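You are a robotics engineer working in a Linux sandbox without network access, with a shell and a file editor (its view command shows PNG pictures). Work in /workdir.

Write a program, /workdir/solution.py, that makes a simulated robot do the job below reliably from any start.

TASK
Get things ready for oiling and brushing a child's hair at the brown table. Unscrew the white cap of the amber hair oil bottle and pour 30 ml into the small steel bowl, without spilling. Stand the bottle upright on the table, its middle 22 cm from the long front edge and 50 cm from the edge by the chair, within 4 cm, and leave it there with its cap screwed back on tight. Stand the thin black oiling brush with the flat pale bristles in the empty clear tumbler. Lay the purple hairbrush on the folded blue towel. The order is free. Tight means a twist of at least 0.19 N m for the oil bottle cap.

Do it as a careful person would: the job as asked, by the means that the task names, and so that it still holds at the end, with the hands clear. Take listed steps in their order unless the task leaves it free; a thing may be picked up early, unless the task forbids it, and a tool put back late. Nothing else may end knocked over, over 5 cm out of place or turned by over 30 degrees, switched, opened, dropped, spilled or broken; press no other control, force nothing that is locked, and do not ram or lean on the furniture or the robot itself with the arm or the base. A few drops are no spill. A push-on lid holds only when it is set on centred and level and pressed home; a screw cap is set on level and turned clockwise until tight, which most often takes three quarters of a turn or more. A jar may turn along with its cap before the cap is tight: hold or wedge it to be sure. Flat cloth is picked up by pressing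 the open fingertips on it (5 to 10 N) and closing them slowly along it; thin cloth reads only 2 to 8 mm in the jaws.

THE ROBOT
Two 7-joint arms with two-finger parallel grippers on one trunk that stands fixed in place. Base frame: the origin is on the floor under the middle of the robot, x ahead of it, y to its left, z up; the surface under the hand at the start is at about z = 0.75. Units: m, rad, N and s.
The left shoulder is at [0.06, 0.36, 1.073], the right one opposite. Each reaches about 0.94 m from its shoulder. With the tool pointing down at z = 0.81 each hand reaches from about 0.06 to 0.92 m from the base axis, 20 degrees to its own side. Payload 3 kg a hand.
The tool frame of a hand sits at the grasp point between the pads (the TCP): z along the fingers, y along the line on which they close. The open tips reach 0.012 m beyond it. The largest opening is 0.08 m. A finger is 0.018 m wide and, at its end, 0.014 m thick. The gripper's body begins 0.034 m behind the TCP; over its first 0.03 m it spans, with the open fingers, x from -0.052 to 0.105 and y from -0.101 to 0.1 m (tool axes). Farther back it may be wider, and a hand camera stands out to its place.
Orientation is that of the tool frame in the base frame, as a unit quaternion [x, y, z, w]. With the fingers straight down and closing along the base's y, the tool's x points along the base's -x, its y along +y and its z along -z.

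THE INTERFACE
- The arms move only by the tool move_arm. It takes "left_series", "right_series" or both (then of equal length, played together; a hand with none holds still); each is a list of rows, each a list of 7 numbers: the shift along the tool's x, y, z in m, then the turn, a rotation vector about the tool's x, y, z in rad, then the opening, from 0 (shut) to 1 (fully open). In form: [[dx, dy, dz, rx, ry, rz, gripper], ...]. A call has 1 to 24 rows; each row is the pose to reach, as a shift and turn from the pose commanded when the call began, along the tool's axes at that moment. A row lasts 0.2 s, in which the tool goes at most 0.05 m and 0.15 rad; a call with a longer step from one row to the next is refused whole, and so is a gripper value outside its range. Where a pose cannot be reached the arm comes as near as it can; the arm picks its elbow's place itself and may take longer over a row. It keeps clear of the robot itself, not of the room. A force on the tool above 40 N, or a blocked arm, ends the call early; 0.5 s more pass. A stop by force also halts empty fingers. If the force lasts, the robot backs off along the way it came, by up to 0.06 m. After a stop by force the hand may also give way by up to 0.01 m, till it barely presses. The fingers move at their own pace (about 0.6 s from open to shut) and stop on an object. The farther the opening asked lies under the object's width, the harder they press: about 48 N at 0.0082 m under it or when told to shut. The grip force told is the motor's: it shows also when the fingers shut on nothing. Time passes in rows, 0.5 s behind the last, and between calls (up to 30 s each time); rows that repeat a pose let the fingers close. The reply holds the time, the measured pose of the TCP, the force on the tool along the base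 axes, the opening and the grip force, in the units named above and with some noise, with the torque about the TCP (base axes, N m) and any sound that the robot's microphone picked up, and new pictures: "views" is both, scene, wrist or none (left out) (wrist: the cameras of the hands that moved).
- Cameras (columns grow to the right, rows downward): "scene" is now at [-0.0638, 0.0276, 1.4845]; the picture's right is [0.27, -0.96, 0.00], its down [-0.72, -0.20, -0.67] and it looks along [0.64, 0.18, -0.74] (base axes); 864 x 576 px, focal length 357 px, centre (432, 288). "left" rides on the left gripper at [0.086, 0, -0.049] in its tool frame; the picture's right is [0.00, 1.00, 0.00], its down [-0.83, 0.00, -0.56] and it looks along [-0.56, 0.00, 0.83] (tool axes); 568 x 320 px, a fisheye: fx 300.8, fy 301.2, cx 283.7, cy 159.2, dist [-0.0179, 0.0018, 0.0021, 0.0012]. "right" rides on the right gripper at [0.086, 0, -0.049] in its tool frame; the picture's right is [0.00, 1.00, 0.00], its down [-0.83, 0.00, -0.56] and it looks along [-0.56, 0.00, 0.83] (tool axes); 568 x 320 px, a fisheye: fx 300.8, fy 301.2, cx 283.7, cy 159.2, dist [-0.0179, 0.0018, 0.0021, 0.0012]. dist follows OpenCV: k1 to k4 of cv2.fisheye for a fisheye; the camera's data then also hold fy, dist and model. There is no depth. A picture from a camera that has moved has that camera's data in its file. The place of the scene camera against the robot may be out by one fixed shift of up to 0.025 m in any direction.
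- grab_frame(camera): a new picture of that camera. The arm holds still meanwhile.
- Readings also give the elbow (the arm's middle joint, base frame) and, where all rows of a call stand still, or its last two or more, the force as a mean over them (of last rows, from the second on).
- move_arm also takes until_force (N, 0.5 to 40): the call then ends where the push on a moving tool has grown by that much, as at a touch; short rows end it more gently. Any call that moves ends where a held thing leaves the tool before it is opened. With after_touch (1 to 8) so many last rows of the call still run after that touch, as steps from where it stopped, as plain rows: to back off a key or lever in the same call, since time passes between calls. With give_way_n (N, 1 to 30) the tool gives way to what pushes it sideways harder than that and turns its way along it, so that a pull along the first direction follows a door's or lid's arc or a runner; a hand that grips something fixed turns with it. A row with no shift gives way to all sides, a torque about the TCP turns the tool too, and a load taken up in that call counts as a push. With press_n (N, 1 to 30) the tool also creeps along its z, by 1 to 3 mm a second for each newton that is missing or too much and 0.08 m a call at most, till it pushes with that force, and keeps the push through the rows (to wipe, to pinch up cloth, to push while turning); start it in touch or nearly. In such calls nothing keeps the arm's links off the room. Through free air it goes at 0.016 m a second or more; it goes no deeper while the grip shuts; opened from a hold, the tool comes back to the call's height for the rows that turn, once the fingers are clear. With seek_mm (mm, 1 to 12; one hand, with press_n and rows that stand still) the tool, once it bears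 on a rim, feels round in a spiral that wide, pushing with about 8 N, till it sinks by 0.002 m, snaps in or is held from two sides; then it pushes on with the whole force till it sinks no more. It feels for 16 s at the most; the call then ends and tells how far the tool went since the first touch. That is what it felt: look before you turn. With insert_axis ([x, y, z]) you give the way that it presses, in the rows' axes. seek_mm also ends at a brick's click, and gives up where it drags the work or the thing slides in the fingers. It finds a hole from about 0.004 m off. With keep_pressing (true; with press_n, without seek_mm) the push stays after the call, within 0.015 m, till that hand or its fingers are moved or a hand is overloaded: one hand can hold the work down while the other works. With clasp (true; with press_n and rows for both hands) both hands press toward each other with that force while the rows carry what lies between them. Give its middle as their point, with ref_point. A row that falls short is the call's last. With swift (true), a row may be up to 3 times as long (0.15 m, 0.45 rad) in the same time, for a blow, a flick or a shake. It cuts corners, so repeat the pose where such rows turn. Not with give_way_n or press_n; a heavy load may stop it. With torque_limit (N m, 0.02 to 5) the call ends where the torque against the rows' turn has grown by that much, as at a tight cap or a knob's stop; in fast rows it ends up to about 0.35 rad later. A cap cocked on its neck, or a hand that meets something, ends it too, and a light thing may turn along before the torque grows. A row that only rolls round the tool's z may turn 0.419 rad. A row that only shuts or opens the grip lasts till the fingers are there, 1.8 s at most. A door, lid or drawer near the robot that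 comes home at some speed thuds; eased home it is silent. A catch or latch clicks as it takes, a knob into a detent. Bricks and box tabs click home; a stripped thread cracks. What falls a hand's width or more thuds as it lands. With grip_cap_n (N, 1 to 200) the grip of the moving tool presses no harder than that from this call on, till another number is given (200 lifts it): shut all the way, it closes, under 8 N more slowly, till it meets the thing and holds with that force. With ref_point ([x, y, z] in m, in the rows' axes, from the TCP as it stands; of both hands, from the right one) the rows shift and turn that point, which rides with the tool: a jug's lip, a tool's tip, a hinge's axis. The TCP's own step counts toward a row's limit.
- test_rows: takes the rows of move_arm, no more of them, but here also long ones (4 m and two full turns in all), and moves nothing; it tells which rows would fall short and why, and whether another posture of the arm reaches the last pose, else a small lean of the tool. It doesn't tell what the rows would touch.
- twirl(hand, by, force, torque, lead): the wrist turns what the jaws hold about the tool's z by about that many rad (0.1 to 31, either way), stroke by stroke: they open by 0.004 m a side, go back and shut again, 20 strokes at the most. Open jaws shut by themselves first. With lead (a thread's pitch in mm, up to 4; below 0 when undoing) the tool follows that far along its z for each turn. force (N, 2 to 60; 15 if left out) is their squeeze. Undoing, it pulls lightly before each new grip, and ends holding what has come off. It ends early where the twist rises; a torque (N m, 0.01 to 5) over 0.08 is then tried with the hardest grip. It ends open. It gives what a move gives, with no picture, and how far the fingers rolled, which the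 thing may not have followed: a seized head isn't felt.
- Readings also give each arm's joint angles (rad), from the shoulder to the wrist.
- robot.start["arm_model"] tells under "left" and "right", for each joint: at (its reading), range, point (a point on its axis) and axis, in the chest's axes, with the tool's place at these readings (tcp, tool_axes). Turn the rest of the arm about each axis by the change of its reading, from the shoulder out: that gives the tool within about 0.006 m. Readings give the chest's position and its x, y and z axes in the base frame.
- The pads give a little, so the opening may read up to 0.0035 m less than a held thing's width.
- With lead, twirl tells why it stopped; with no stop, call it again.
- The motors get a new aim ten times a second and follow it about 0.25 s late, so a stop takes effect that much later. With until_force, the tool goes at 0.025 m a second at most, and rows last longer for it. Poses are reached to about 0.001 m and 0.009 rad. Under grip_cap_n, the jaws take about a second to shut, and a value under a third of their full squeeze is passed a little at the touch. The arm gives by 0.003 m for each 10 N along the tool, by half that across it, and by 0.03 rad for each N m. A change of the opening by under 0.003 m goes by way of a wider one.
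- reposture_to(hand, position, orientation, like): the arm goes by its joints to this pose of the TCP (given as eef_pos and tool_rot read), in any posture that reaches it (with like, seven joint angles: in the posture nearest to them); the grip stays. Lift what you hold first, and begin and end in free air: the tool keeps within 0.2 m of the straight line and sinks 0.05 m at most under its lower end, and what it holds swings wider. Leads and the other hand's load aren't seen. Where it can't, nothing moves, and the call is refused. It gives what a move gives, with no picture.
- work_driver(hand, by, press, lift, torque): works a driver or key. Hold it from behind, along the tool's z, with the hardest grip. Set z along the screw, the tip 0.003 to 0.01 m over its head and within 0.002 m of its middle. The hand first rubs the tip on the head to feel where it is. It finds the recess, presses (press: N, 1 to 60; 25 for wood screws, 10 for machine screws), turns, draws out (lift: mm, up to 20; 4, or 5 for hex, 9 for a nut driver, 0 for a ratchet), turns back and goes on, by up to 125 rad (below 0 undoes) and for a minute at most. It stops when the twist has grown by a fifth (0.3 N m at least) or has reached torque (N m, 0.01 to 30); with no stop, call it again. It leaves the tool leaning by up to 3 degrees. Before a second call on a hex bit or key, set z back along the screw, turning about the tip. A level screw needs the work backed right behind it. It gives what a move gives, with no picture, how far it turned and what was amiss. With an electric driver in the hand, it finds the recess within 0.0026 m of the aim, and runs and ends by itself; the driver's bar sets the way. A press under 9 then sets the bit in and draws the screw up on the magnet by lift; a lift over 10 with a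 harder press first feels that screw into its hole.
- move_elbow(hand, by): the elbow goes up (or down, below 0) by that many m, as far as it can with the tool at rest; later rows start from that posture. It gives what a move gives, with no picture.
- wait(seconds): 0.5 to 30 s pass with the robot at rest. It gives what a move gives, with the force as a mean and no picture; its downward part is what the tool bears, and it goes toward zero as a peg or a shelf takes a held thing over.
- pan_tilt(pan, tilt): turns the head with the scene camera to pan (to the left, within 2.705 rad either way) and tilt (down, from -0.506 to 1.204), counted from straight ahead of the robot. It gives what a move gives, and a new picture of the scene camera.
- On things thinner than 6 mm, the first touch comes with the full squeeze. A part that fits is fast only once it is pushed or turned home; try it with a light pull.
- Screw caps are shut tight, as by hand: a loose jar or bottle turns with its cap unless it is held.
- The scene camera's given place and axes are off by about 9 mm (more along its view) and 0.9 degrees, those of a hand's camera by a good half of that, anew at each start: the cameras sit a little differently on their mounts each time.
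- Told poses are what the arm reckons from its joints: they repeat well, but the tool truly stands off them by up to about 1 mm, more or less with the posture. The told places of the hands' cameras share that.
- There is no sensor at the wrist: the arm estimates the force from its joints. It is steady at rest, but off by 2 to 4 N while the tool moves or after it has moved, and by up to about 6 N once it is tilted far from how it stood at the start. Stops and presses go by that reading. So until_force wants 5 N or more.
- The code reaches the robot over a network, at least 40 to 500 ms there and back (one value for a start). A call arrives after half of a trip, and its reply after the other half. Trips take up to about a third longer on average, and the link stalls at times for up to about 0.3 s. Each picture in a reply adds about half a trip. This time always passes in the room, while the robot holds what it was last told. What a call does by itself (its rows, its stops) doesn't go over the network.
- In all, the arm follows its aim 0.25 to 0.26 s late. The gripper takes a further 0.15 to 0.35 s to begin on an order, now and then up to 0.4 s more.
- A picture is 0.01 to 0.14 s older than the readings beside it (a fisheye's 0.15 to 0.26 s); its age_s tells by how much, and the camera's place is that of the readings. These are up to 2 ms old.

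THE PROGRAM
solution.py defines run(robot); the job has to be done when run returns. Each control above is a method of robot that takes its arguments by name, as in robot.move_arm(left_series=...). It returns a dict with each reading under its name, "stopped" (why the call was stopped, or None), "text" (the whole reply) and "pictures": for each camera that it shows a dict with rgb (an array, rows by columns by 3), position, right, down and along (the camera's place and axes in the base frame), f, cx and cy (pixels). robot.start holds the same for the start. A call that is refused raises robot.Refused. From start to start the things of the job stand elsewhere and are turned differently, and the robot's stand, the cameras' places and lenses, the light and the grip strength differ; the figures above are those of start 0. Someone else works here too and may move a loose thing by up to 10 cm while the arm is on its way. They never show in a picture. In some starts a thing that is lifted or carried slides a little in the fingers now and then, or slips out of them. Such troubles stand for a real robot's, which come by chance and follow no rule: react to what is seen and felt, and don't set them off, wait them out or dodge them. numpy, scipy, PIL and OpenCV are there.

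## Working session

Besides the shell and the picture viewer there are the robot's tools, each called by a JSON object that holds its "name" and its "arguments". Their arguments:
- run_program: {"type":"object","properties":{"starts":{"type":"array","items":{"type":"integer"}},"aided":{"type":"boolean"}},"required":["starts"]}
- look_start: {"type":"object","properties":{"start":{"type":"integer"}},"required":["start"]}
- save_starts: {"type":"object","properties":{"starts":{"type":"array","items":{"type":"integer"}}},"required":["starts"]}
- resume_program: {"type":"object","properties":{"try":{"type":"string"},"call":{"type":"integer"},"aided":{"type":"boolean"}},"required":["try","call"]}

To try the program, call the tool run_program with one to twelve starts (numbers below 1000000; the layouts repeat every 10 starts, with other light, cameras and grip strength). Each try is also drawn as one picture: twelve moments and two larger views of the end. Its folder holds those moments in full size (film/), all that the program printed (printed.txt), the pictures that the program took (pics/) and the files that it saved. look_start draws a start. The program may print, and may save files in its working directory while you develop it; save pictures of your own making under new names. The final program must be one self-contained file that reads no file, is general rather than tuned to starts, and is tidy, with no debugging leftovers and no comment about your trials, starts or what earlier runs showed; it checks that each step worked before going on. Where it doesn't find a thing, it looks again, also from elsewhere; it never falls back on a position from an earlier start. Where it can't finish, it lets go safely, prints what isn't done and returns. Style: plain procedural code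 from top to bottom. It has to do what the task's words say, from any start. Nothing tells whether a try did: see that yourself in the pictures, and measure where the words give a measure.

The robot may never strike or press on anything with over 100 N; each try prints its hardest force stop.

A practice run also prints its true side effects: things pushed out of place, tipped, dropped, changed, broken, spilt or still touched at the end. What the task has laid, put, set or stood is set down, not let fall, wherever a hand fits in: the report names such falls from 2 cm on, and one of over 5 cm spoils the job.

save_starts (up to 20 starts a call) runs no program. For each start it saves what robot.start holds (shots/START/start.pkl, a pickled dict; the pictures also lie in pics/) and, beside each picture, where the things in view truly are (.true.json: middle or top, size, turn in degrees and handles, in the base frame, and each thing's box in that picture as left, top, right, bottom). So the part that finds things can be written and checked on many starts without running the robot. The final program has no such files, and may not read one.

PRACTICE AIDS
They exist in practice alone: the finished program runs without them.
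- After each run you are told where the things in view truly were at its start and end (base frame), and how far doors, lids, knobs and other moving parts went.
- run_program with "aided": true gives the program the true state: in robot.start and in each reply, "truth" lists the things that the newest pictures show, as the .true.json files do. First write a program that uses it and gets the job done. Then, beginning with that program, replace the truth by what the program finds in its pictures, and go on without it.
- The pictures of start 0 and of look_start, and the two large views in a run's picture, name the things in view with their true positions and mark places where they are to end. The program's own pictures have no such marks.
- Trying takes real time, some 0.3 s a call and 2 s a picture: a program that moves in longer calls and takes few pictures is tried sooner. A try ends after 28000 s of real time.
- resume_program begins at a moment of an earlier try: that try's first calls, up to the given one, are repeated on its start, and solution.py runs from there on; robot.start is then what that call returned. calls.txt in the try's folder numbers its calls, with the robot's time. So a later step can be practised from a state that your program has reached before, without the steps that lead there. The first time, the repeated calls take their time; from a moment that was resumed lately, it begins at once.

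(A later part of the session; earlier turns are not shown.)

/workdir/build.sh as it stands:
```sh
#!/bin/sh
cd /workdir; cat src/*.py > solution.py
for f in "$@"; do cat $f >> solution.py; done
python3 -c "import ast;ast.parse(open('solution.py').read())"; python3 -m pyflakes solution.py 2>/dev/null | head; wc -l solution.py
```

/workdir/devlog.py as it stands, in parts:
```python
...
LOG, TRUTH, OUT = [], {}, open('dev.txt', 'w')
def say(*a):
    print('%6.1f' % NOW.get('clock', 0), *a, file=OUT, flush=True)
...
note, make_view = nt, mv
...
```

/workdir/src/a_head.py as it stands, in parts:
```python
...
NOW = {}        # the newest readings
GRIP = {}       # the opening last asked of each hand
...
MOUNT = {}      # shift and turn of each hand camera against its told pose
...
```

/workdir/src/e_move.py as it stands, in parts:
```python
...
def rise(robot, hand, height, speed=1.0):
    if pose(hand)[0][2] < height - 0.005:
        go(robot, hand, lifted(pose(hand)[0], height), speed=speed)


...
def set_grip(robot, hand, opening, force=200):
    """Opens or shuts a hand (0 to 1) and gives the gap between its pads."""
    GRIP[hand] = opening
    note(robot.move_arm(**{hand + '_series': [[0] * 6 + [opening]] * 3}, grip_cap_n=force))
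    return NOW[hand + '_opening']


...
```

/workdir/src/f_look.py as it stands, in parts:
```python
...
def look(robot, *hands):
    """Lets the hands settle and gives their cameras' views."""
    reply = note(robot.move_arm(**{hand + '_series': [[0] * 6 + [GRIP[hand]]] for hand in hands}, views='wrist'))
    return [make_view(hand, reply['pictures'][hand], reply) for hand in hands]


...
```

```bash
cd /workdir && cat src/f_look.py src/g_brush.py src/d_fit.py
```

```text
# ---------------------------------------------------------------- looking

# Poses (x, y, z, heading, pitch) of the left and the right hand for the survey.
SURVEY = [((0.40, 0.25, 1.06, 180, 80), (0.40, -0.25, 1.06, 180, 80)),
          ((0.50, 0.24, 1.04, 130, 100), (0.50, -0.22, 1.04, 230, 100)),
          ((0.60, 0.30, 1.06, 90, 62), (0.55, -0.32, 1.06, 270, 65)),
          ((0.68, 0.20, 1.08, 20, 62), (0.66, -0.16, 1.08, 340, 62)),
          ((0.70, 0.10, 1.08, 100, 70), (0.48, -0.30, 1.05, 200, 75))]


def look(robot, *hands):
    """Lets the hands settle and gives their cameras' views."""
    reply = note(robot.move_arm(**{hand + '_series': [[0] * 6 + [GRIP[hand]]] for hand in hands}, views='wrist'))
    return [make_view(hand, reply['pictures'][hand], reply) for hand in hands]


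def look_around(robot, hands, attempt):
    """Views of the whole table, from other places at each attempt."""
    shift = toward(120 * attempt, 0.04 * min(attempt, 1))
    views = []
    for hand in hands:
        if holding(hand):
            raise Trouble(f'the {hand} hand is not free')
        GRIP[hand] = 1.0
        rise(robot, hand, 1.04)
    for stop in SURVEY:
        move(robot, {hand: (np.array(spot[:3]) + shift, tool(*spot[3:]))
                     for hand, spot in zip(HANDS, stop) if hand in hands})
        views += look(robot, *hands)
    for hand in hands:
        park(robot, hand)
    return views


def survey(robot, attempt):
    """Notes where the things are that are still to be handled."""
    views = VIEWS['table'] = look_around(robot, HANDS, attempt)
    if 'cameras' not in DONE and calibrate(views):
        DONE.add('cameras')
    for name in ('table', 'towel', 'hairbrush', 'tumbler', 'oiling brush', 'bowl', 'bottle'):
        if name not in DONE:
            find(views, name)
    PLACES.pop('fallen bottle', None)
    if 'bottle' not in PLACES:
        find(views, 'fallen bottle')


def bare_spot(views, near, reach, length=0.0):
    """A spot within reach of a place, away from the things, with bare wood round it and so far ahead of it."""
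    cells = grid(near, reach + 0.2, 0.005)
    wood = cv2.blur(fused(views, 'wood', cells, TABLE)[..., 0], (5, 5))
    wood = cv2.erode(wood, np.ones((13 + round(length / 0.005), 13)), anchor=(6, 6))[40:-40, 40:-40].ravel()
    spots = cells[40:-40, 40:-40].reshape(-1, 2)
    room = np.linalg.norm(spots[:, None] - solid_points('cap')[:, :2], axis=2).min(1)
    return spots[np.argmax(wood + 10 * np.minimum(room, 0.12) - 2 * np.linalg.norm(spots - near, axis=1))]


def need(*names):
    for name in names:
        if name not in PLACES:
            raise Trouble(f'the {name} is not to be seen')


def look_again(robot, hand, name):
    """Notes where a hand's camera shows a thing now; tells whether it has stayed where it was."""
    views = look(robot, hand)
    if name == 'towel':
        hide_hairbrush(views[0])
    before = PLACES[name]
    (near, near_score), (far, far_score) = (match(views, name, before, half, lift_of(name, -0.04))
                                            for half in (0.012, 0.14))
    place, score = (far, far_score) if far_score > near_score + 0.05 else (near, near_score)
    if score < looks(name)[1]:
        raise Trouble(f'the {name} is no longer to be seen')
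    PLACES[name], VIEWS[name] = place, views[0]
    turn = wrapped(2 * (place[2] - before[2])) / 2 if name == 'towel' else wrapped(place[2] - before[2])
    return np.linalg.norm(place[:2] - before[:2]) < 0.015 and abs(turn) < 10


# ---------------------------------------------------------------- the brushes

HAIRBRUSH_PITCH = 80        # the hand leans so that its camera stays above the towel


def grasp_pose(name, along, turn, height):
    """The pose for gripping a lying thing from above, so far along it from its middle."""
    heading = PLACES[name][2]
    place = lifted(PLACES[name], height + lift_of(name, along)) + toward(heading, along)
    return place, tool(heading + turn, HAIRBRUSH_PITCH if name == 'hairbrush' else 90)


def choose_grasp(robot, name, grasps, height, opening):
    """The best of the grasps (cost, hand, along, turn) on a lying thing, without its cost.

    If the bottle, on its final place, bars them all, it is stood aside for the time being.
    """
    options = []
    for cost, hand, along, turn in grasps:
        place, axes = grasp_pose(name, along, turn, height)
        gap = min(clearance(place, axes, opening, name),
                  clearance(*grasp_pose(name, along / 3, turn, height + 0.09), opening, name))
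        if gap > 0.005:
            poses = [(lifted(place, CRUISE), axes), (place, axes)]
            options.append((cost - 100 * gap, hand, poses, (hand, along, turn)))
    try:
        return choose(robot, options, 'the ' + name)
    except NoWay:
        if 'bottle' not in DONE or np.linalg.norm(PLACES['bottle'][:2] - PLACES[name][:2]) > 0.24:
            raise
    DONE.discard('bottle')
    pick_bottle(robot)
    stand_bottle_aside(robot)
    return choose_grasp(robot, name, grasps, height, opening)


def pick_up(robot, name, grasps, height, opening, widths, forces):
    """Picks a lying thing up with the best of the grasps; gives the hand and the grasp's place and turn."""
    for _ in range(4):
        hand, along, turn = choose_grasp(robot, name, grasps, height, opening)
        GRIP[hand] = opening
        travel(robot, hand, *grasp_pose(name, along, turn, height + 0.17))
        if look_again(robot, hand, name):
            go(robot, hand, *grasp_pose(name, along / 3, turn, height + 0.09))
            if look_again(robot, hand, name):
                break
        park(robot, hand)
    else:
        raise Trouble(f'the {name} does not stay in its place')
    go(robot, hand, *grasp_pose(name, along, turn, height + 0.09))
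    go(robot, hand, *grasp_pose(name, along, turn, height + 0.05))
    place, axes = grasp_pose(name, along, turn, height)
    propped = lift_of(name) > 0
    if lower(robot, hand, place, axes, place[2] + (0.03 if propped else 0.005)):
        go(robot, hand, pose(hand)[0] + (0.006 if propped else 0.001) * UP)
    take(robot, hand, name, widths, forces)
    rise(robot, hand, place[2] + 0.04, speed=0.3)
    rise(robot, hand, 0.94, speed=0.6)
    del PLACES[name]
    return hand, along, turn


def on_towel(along, turn, height):
    """The pose in which the held hairbrush lies lengthwise over the middle of the towel."""
    heading = PLACES['towel'][2] + turn
    return lifted(PLACES['towel'], height) + toward(heading, along), tool(heading, HAIRBRUSH_PITCH)


def hairbrush_is_laid():
    ends = PLACES['hairbrush'][:2] + turned([(-0.06, 0), (0.07, 0)], PLACES['hairbrush'][2])
    return over_towel(ends, 0.015).all()


def carry_hairbrush(robot):
    """Takes the hairbrush from where it lies to the middle of the towel."""
    hands = HANDS if PLACES['towel'][1] < 0.22 else ['left']
    grasps = [(abs(along + 0.05) * 20 + abs(turn - 180) / 250 + (hand == 'right') * 2, hand, along, turn)
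              for hand in hands for along in (-0.035, -0.05, -0.065, -0.08, -0.095) for turn in (180, 0)]
    hand, along, flip = pick_up(robot, 'hairbrush', grasps, 0.7655, 0.6, (0.016, 0.036), [200])
    along *= np.cos(np.radians(flip))
    options = [(wrist_strain(hand, *on_towel(along, turn, 0.81)), hand,
                [on_towel(along, turn, 0.94), on_towel(along, turn, 0.81)], turn) for turn in (0, 180)]
    turn = choose(robot, options, 'the towel')
    travel(robot, hand, *on_towel(along, turn, 0.87), 0.94, speed=0.7)
    if towel_misfit(look(robot, hand)[0]) > 0.002:
        raise Trouble('the towel is no longer where it was')
    if not lower(robot, hand, *on_towel(along, turn, 0.8), 0.845):
        raise Trouble('the hairbrush has not met the towel')
    set_grip(robot, hand, 0.6)
    rise(robot, hand, 0.92, speed=0.7)
    go(robot, hand, *on_towel(0.02, turn, 1.04))
    PLACES['hairbrush'] = PLACES['towel'] + (0, 0, turn + flip)
    look_again(robot, hand, 'towel')
    look_again(robot, hand, 'hairbrush')
    park(robot, hand)


def lay_hairbrush(robot):
    need('hairbrush', 'towel')
    if not hairbrush_is_laid():
        carry_hairbrush(robot)
    if not hairbrush_is_laid():
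        raise Trouble('the hairbrush does not lie on the towel')
    DONE.update(('hairbrush', 'towel'))


def watch_tumbler(robot, hand):
    """Holds a camera over the tumbler, off to its own side, and finds the tumbler with it."""
    options = []
    for cost, turn in enumerate((60, 80, 40, 100, 20)):
        heading = bearing(hand, PLACES['tumbler']) - SIDE[hand] * turn
        spot = lifted(PLACES['tumbler'], 1.05) - toward(heading, 0.18), tool(heading, 42)
        options.append((cost, hand, [spot], spot))
    travel(robot, hand, *choose(robot, options, 'look into the tumbler'), 1.05)
    look_again(robot, hand, 'tumbler')


def in_tumbler(tip, heading, height):
    """The pose that holds the oiling brush nearly upright in the tumbler, its tip at this height."""
    axes = tool(heading, 20)
    return lifted(PLACES['tumbler'], height) - toward(heading, 0.008) - axes @ tip, axes


def pick_oiling_brush(robot, hands):
    grasps = [(abs(along + 0.06) * 50 + abs(turn - 180) / 5 + (hand == 'left') * 8, hand, along, turn)
              for hand in hands for along in (-0.06, -0.05, -0.07) for turn in range(150, 211, 10)]
    return pick_up(robot, 'oiling brush', grasps, 0.7625, 0.4, (0.004, 0.02), [7, 20])


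def shift_oiling_brush(robot):
    """Lays the oiling brush on a bare spot between the arms, pointing ahead, where either hand can take it."""
    travel(robot, 'left', np.array([0.48, 0.08, 1.06]), tool(100), 1.06)
    spot = bare_spot(look(robot, 'left'), (0.43, -0.06), 0.12, 0.13)
    park(robot, 'left')
    hand, along, _ = pick_oiling_brush(robot, HANDS)
    travel(robot, hand, lifted(spot, 0.8), tool(180), speed=0.6)
    lower(robot, hand, lifted(spot, 0.761), None, 0.78)
    set_grip(robot, hand, 0.4)
    PLACES['oiling brush'] = np.r_[spot - (along, 0), 0]
    park(robot, hand)


def carry_oiling_brush(robot):
    """Takes the oiling brush from where it lies into the tumbler, while the other hand watches."""
    hands = [hand for hand in HANDS if np.hypot(*from_shoulder(hand, PLACES['tumbler'])) < 0.865]
    try:
        hand, along, _ = pick_oiling_brush(robot, hands)
    except NoWay:
        shift_oiling_brush(robot)
        hand, along, _ = pick_oiling_brush(robot, hands)
    tip = np.array([along - 0.0845, 0, 0.008])
    rise(robot, hand, 1.04, speed=0.6)
    go(robot, hand, np.array([0.5, 0.33 * SIDE[hand], 1.04]), tool(-110 * SIDE[hand], 80), speed=0.7)
    for _ in range(4):
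        watch_tumbler(robot, OTHER[hand])
        VIEWS['empty tumbler'] = VIEWS['tumbler']
        options = []
        for cost, turn in enumerate((60, 75, 45, 90, 30, 105)):
            heading = bearing(hand, PLACES['tumbler']) - SIDE[hand] * turn
            poses = [in_tumbler(tip, heading, height) for height in (0.92, 0.76)]
            gap = clearance(*poses[1], 0.5, 'tumbler')
            if gap > 0.005:
                options.append((cost - 200 * gap, hand, poses, heading))
        heading = choose(robot, options, 'the tumbler')
        go(robot, hand, *in_tumbler(tip, heading, 0.92), speed=0.7)
        go(robot, hand, *in_tumbler(tip, heading, 0.87), speed=0.5)
        if look_again(robot, OTHER[hand], 'tumbler'):
            go(robot, hand, *in_tumbler(tip, heading, 0.865), speed=0.5)
            go(robot, hand, *in_tumbler(tip, heading, 0.81), touch=6)
            if match(look(robot, OTHER[hand]), 'tumbler', PLACES['tumbler'], 0.003)[1] > 0.45:
                break
        rise(robot, hand, 1.06, speed=0.5)
    else:
        raise Trouble('the tumbler does not stay in its place')
    lower(robot, hand, *in_tumbler(tip, heading, 0.758), in_tumbler(tip, heading, 0.785)[0][2])
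    set_grip(robot, hand, 0.5)
    PLACES['standing brush'] = np.r_[PLACES['tumbler'][:2], heading]
    place, axes = pose(hand)
    go(robot, hand, place - 0.05 * axes[:, 2], speed=0.4)
    park(robot, hand)


def stand_oiling_brush(robot):
    need('tumbler')
    if 'oiling brush' in PLACES or 'empty tumbler' not in VIEWS:
        need('oiling brush')
        PLACES.pop('standing brush', None)
        carry_oiling_brush(robot)
    empty = VIEWS['empty tumbler']
    travel(robot, empty['hand'], empty['tcp'], empty['tool'], 1.05)
    stayed = look_again(robot, empty['hand'], 'tumbler')
    park(robot, empty['hand'])
    if not stayed or darkened(empty, VIEWS['tumbler']) < 0.04:
        raise Trouble('the oiling brush does not stand in the tumbler')
    DONE.update(('oiling brush', 'tumbler'))


# ---------------------------------------------------------------- fitting round things closely

# Profiles (height along the axis, radius) and the colour map that each part shows up in.
SHOULDER = 'amber', [(0.078, 0.0213), (0.094, 0.0213), (0.099, 0.0203), (0.102, 0.018), (0.105, 0.0125)]
MOUTH = 'hollow', [(0.1215, 0), (0.1215, 0.0081), (0.122, 0.0081), (0.122, 0)]
CAP = 'pale', [(0.108, 0), (0.108, 0.012), (0.129, 0.012), (0.13, 0.011), (0.13, 0)]
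BOWL_WALL = np.array([(0.002, 0.008), (0.002, 0.02), (0.006, 0.026), (0.012, 0.029), (0.02, 0.0325), (0.03, 0.037)])


def outline(profile, eye):
    """Points of a turned part on its outline as seen from eye, and their outward directions."""
    corners = np.array(profile, float)
    line = np.concatenate([np.linspace(a, b, int(np.linalg.norm(b - a) / 0.003) + 1, endpoint=False)
                           for a, b in zip(corners, corners[1:])] + [corners[-1:]])
    middle, step = (line[1:] + line[:-1]) / 2, np.diff(line, axis=0)
    step /= np.linalg.norm(step, axis=1, keepdims=True)
    spokes = ring(1.0, 72)
    points = lifted(middle[:, 1, None, None] * spokes, middle[:, :1])
    normals = lifted(step[:, 0, None, None] * spokes, -step[:, 1:])
    facing = ((eye - points) * normals).sum(-1)
    found = []
    for axis, other in ((0, lifted(line[1:, 1, None, None] * spokes, line[1:, :1])), (1, None)):
        beyond = np.roll(facing, -1, axis)
        share = (np.abs(facing) / (np.abs(facing) + np.abs(beyond) + 1e-12))[..., None]
        flips = facing * beyond < 0
        if axis == 0:
            flips[-1] = False
        else:
            other = points + share * (np.roll(points, -1, 1) - points)
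        found.append((other[flips], (normals + share * (np.roll(normals, -1, axis) - normals))[flips]))
    points, ways = (np.concatenate(part) for part in zip(*found))
    return points, ways / np.linalg.norm(ways, axis=1, keepdims=True)


def find_edges(view, kind, points, ways, reach):
    """Where the picture has the edges that are expected at these points: pixels, normals, found."""
    pixels = project(view, points)
    normals = (project(view, points + 0.0005 * ways) - pixels) / 0.0005
    scale = np.linalg.norm(normals, axis=1)
    normals /= scale[:, None]
    span = np.maximum(scale * reach, 2.0)
    steps = np.arange(-2 * int(span.max()) - 6, 2 * int(span.max()) + 7) / 2
    lines = pixels[:, None] + steps[:, None] * normals[:, None]
    beside = normals[:, None, ::-1] * (1, -1)
    colour = sum(sample(view['rgb'], lines + k * beside) for k in (-1, 0, 1)) / 3
    shows = sample(view[kind], lines)
    strength = (np.linalg.norm(colour[:, 6:-4] - colour[:, 4:-6], axis=-1)
                + np.linalg.norm(colour[:, 7:-3] - colour[:, 3:-7], axis=-1))
    drop = shows[:, :-10] - shows[:, 10:]
    rating = np.sqrt(strength) * np.clip(drop, 0, 0.5) * (np.abs(steps[5:-5]) <= span[:, None])
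    rows, best = np.arange(len(points)), np.clip(rating.argmax(1), 1, rating.shape[1] - 2)
    offset = steps[5 + best] + np.clip(peak_offset([strength[rows, best + k] for k in (-1, 0, 1)]), -1, 1) / 2
    found = (drop[rows, best] > 0.25) & (strength[rows, best] > 6)
    return pixels + offset[:, None] * normals, normals, found


def fit_round(views, parts, base, axes, freedom, reaches=(0.006, 0.003, 0.0015, 0.001)):
    """Moves a round thing until its outline lies on the edges in the pictures.

    Its axis is the z of axes, through base.  Freedom tells how far it may be off, in shifts along
    and turns (rad) about these axes.  Gives the new base and axes and the share of the outline found.
    """
    def moved(x):
        turn = axes @ Rot.from_rotvec(x[3:] * freedom[3:]).as_matrix()
        return base + axes @ (x[:3] * freedom[:3]) + (axes - turn) @ middle, turn

    def gaps(x):
        at, turn = moved(x)
        return np.concatenate([((project(view, at + points @ turn.T) - edges) * normals).sum(1)
                               for view, points, edges, normals in marks])

    freedom, x = np.array(freedom, float), np.zeros(6)
    middle = np.mean([height for _, profile in parts for height, _ in profile]) * UP
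    for reach in reaches:
        at, turn = moved(x)
        marks, expected = [], 1
        for view in views:
            for kind, profile in parts:
                points, ways = outline(profile, (camera_pose(view)[0] - at) @ turn)
                shown = in_picture(view, project(view, at + points @ turn.T))
                if shown.any():
                    points, ways = points[shown], ways[shown]
                    edges, normals, found = find_edges(view, kind, at + points @ turn.T, ways @ turn.T, reach)
                    marks.append((view, points[found], edges[found], normals[found]))
                    expected += len(points)
        if sum(len(points) for _, points, _, _ in marks) < 12:
            return base, axes, 0.0
        slack = 0.6 + reach / 0.002
        x = least_squares(lambda x: np.r_[softened(gaps(x) / slack) * slack / 2, x], x).x
    return *moved(x), (np.abs(gaps(x)) < 1.5).sum() / expected


def arc(view, centre, middle, half):
    """Level directions on an arc round a centre; its middle is counted from the side far from the camera."""
    away = centre[:2] - camera_pose(view)[0][:2]
    return turned((1, 0), np.degrees(np.arctan2(away[1], away[0])) + middle + np.linspace(-half, half, 51))


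def fit_bowl(view, centre):
    """The bowl's middle, from the bright line of its near rim; None if that is not close by."""
    spokes = arc(view, centre, 180, 85)
    for half, cell in ((0.008, 0.0005), (0.001, 0.0001)):
        places = grid(centre, half, cell).reshape(-1, 1, 2)
        rim, outside = (sample(view['light'], project(view, lifted(places + radius * spokes, 0.7875)))
                        for radius in (0.041, 0.043))
        score = np.clip(rim - outside, -0.3, 0.3).mean(1)
        centre = places[score.argmax(), 0]
    return centre if score.max() > 0.1 else None


def oil_in_bowl(view, centre):
    """The oil in the bowl in ml, from how far up the far wall its tint reaches."""
    seen_at = BOWL_WALL @ (0.8, 1)
    steps = np.arange(seen_at[0], seen_at[-1], 0.0002)
    height, radius = (np.interp(steps, seen_at, column) for column in BOWL_WALL.T)
    wall = lifted(centre + radius[:, None, None] * arc(view, centre, 0, 80), TABLE + height[:, None])
    tint = sample(view['oil'], project(view, wall)).mean(1)
    drop = np.convolve(tint, np.r_[-np.ones(15), 0, np.ones(15)] / 15, 'valid')
    volume = np.cumsum(np.pi * radius ** 2 * np.gradient(height)) * 1e6
    return volume[drop.argmax() + 15] if drop.max() > 0.018 else 0.0


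def cap_edges(view, centre, axes):
    """The edges that a loose cap with these axes shows in a view: their offsets and their normals."""
    eye = (camera_pose(view)[0] - centre) @ axes
    points, ways = outline([(-0.011, 0), *((z, 0.012) for z in np.linspace(-0.011, 0.011, 30)), (0.011, 0)], eye)
    spokes = lifted(ring(1.0, 48), 0)
    points = np.r_[points, 0.012 * spokes + np.sign(eye[2]) * 0.011 * UP] @ axes.T
    pixels = project(view, centre + points)
    normals = project(view, centre + points + 0.0005 * np.r_[ways, spokes] @ axes.T) - pixels
    return points, normals / np.linalg.norm(normals, axis=1, keepdims=True)


def fit_loose_cap(views, near):
    """How well a loose cap fits the views near a place; its middle; and its axis's heading if it lies on its side."""
    spots = grid(near, 0.025, 0.001).reshape(-1, 1, 2)
    grey = np.mean([sample(view['grey'], project(view, lifted(spots + ring(0.007, 12), 0.768)))
                    for view in views], axis=(0, 2))
    likely = np.argsort(np.linalg.norm(spots[:, 0] - near[:2], axis=1) - 0.05 * grey)[:300]
    places = np.concatenate([lifted(spots[likely], z) for z in (0.7595, 0.761, 0.7625)])
    logs = [np.log(cv2.GaussianBlur(view['rgb'], (0, 0), 0.8) + 10) for view in views]
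    fits = []
    for heading in (None, *range(0, 180, 10)):
        axes = np.eye(3) if heading is None else np.c_[UP, np.cross(toward(heading), UP), toward(heading)]
        score = 0
        for view, picture in zip(views, logs):
            points, normals = cap_edges(view, places.mean((0, 1)), axes)
            pixels = project(view, places + points)
            step = sample(picture, pixels + 1.5 * normals) - sample(picture, pixels - 1.5 * normals)
            score = score + ramp(np.linalg.norm(step, axis=-1), 0.1, 0.3).mean(1) / len(views)
        score *= np.tile(ramp(grey[likely], 0.3, 0.7), 3)
        fits.append((score.max(), np.r_[places[score.argmax(), 0, :2], 0], heading))
    return max(fits, key=lambda fit: fit[0])


def is_upturned(views, centre):
    """Whether a standing cap shows its shaded inside, where an upright one is evenly white."""
    def light(half, percent):
        top = lifted(grid(centre, half, 0.0005), 0.772)
        return np.mean([np.percentile(sample(view['light'], project(view, top)), percent) for view in views])

    return light(0.009, 95) - light(0.005, 30) > 0.33


def cap_candidates(views):
    """The places at which views of the whole table may show the loose cap, the likeliest first."""
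    fits = []
    for _ in range(14):
        spot = lifted(match(views, 'cap', (0.56, 0.05), (0.25, 0.45))[0], 0.76)
        showing = [view for view in views if in_sight(view, project(view, spot))]
        for view in showing:
            mark(view, 'hidden', spot)
        if showing and np.linalg.norm(spot[:2] - PLACES['bowl'][:2]) > 0.04:
            fits.append(fit_loose_cap(showing, spot))
    return [place for score, place, _ in sorted(fits, key=lambda fit: -fit[0]) if score > 0.6]
```

```bash
cd /workdir && cat > x10.py <<'E'
def experiment(robot):
    MOUNT.update(left=np.zeros(6), right=np.zeros(6)); GRIP.update(left=0,right=0)
    note(robot.start)
    def snap(tag):
        look(robot,'left'); t=TRUTH.get('oil bottle cap'); say(tag, NOW['left_opening'], NOW['left_grasp_force'], NOW['left_eef_pos'], NOW['left_ft_force'], t and (t['centre'], t.get('tilt')))
    snap('held')
    set_grip(robot,'left',0, 5); snap('eased')
    set_grip(robot,'left',0.6, 5); snap('open')
    rise(robot,'left',0.83,speed=0.4); snap('up')
E
./build.sh devlog.py x10.py
```

```text
1786 solution.py
```

{"name": "resume_program", "arguments": {"try": "031_start38", "call": 126, "aided": true}}

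```text
start 38: the program ran to its end; ended at 310 s after 7 calls; force stops 0; side effects: oil is still touched; picture: runs/033_start38/film.png
truly, at the start (base frame, m): hair oil bottle middle [0.537, -0.007, 0.811], turned -4.0 degrees; steel oil bowl middle [0.331, -0.27, 0.769], turned 73.0 degrees; table front strip top [0.428, 0.14, 0.75], turned -90.0 degrees; oiling brush middle [0.498, -0.328, 0.754], turned 67.0 degrees; tumbler middle [0.716, 0.161, 0.796], turned 5.0 degrees; hairbrush middle [0.384, -0.011, 0.77], turned -77.0 degrees; folded hand towel middle [0.402, 0.279, 0.777], turned 66.0 degrees; oil bottle cap middle [0.537, -0.007, 0.869], turned -4.0 degrees; charging plug middle [0.624, 0.245, 0.753], turned 141.0 degrees; hair piece middle [0.61, -0.325, 0.753], its own corners [[0.591, -0.185, 0.753], [0.571, -0.425, 0.753], [0.643, -0.465, 0.753], [0.629, -0.185, 0.753]], 100% lying open; hair band middle [0.675, -0.203, 0.752]; dressing comb middle [0.67, -0.078, 0.752], turned -20.0 degrees; phone middle [0.696, 0.352, 0.754], turned 141.0 degrees; charging cable middle [0.801, 0.127, 0.762]; card wallet flap middle [0.947, 0.169, 0.869], turned to -0.0 degrees (shut 0.0, open 170.0); card wallet middle [0.947, 0.17, 0.862], turned -36.0 degrees
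truly, at the end (base frame, m): hair oil bottle middle [0.49, -0.305, 0.978], turned -5.0 degrees; steel oil bowl middle [0.331, -0.27, 0.769], turned 73.0 degrees; table front strip top [0.428, 0.14, 0.75], turned -90.0 degrees; oiling brush middle [0.714, 0.184, 0.832], turned -84.0 degrees; tumbler middle [0.716, 0.161, 0.796], turned 5.0 degrees; hairbrush middle [0.408, 0.279, 0.825], turned -111.0 degrees; folded hand towel middle [0.402, 0.279, 0.777], turned 66.0 degrees; oil bottle cap middle [0.515, 0.039, 0.761], turned 167.0 degrees; dressing comb middle [0.67, -0.078, 0.752], turned -20.0 degrees; hair piece middle [0.61, -0.325, 0.753], its own corners [[0.591, -0.185, 0.753], [0.571, -0.425, 0.753], [0.643, -0.465, 0.753], [0.629, -0.185, 0.753]], 100% lying open; orange hair clip jaw middle [0.739, -0.037, 0.758], turned to -0.0 degrees (shut 0.0, open 26.0); orange hair clip middle [0.738, -0.035, 0.751], turned -61.0 degrees; hair band crimp middle [0.675, -0.219, 0.753], turned -90.0 degrees; hair band middle [0.675, -0.203, 0.752]; charging cable middle [0.801, 0.127, 0.762]; hair band middle [0.795, -0.139, 0.752]
truly, parts that move: card wallet flap turns from 0 (shut) to 170 (open) degrees: -0 at the start, -0 to -0 on the way, -0 at the end; orange hair clip jaw turns from 0 (shut) to 26 (open) degrees: -0 at the start, -0 to -0 on the way, -0 at the end
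```

```bash
cd /workdir && grep -v '^left_\|^right_' runs/033*/dev.txt
```

```text
 300.2 STOP experiment stopped in row 21 (left hand): the force on the tool changed by as muc [] [0.5155, 0.0395, 0.7629] [0.489, -0.3001, 0.9474]
 301.2 held 0.024 44.2 [0.5155, 0.0395, 0.7629] [0.4, 1.2, 2.4] ([0.515, 0.039, 0.761], 0)
 302.9 #0 set_grip experiment left 0.00 -> 0.0243 5.9N 
 303.9 eased 0.0243 6.1 [0.5155, 0.0395, 0.7629] [0.4, 0.8, 2.4] ([0.515, 0.039, 0.761], 0)
 307.0 open 0.0483 0.0 [0.5155, 0.0395, 0.7629] [0.4, 1.0, 2.3] ([0.515, 0.039, 0.761], 0)
 310.0 up 0.0483 0.1 [0.515, 0.0395, 0.83] [2.7, 1.8, 0.0] ([0.515, 0.039, 0.761], 0)
 310.0 END set()
```

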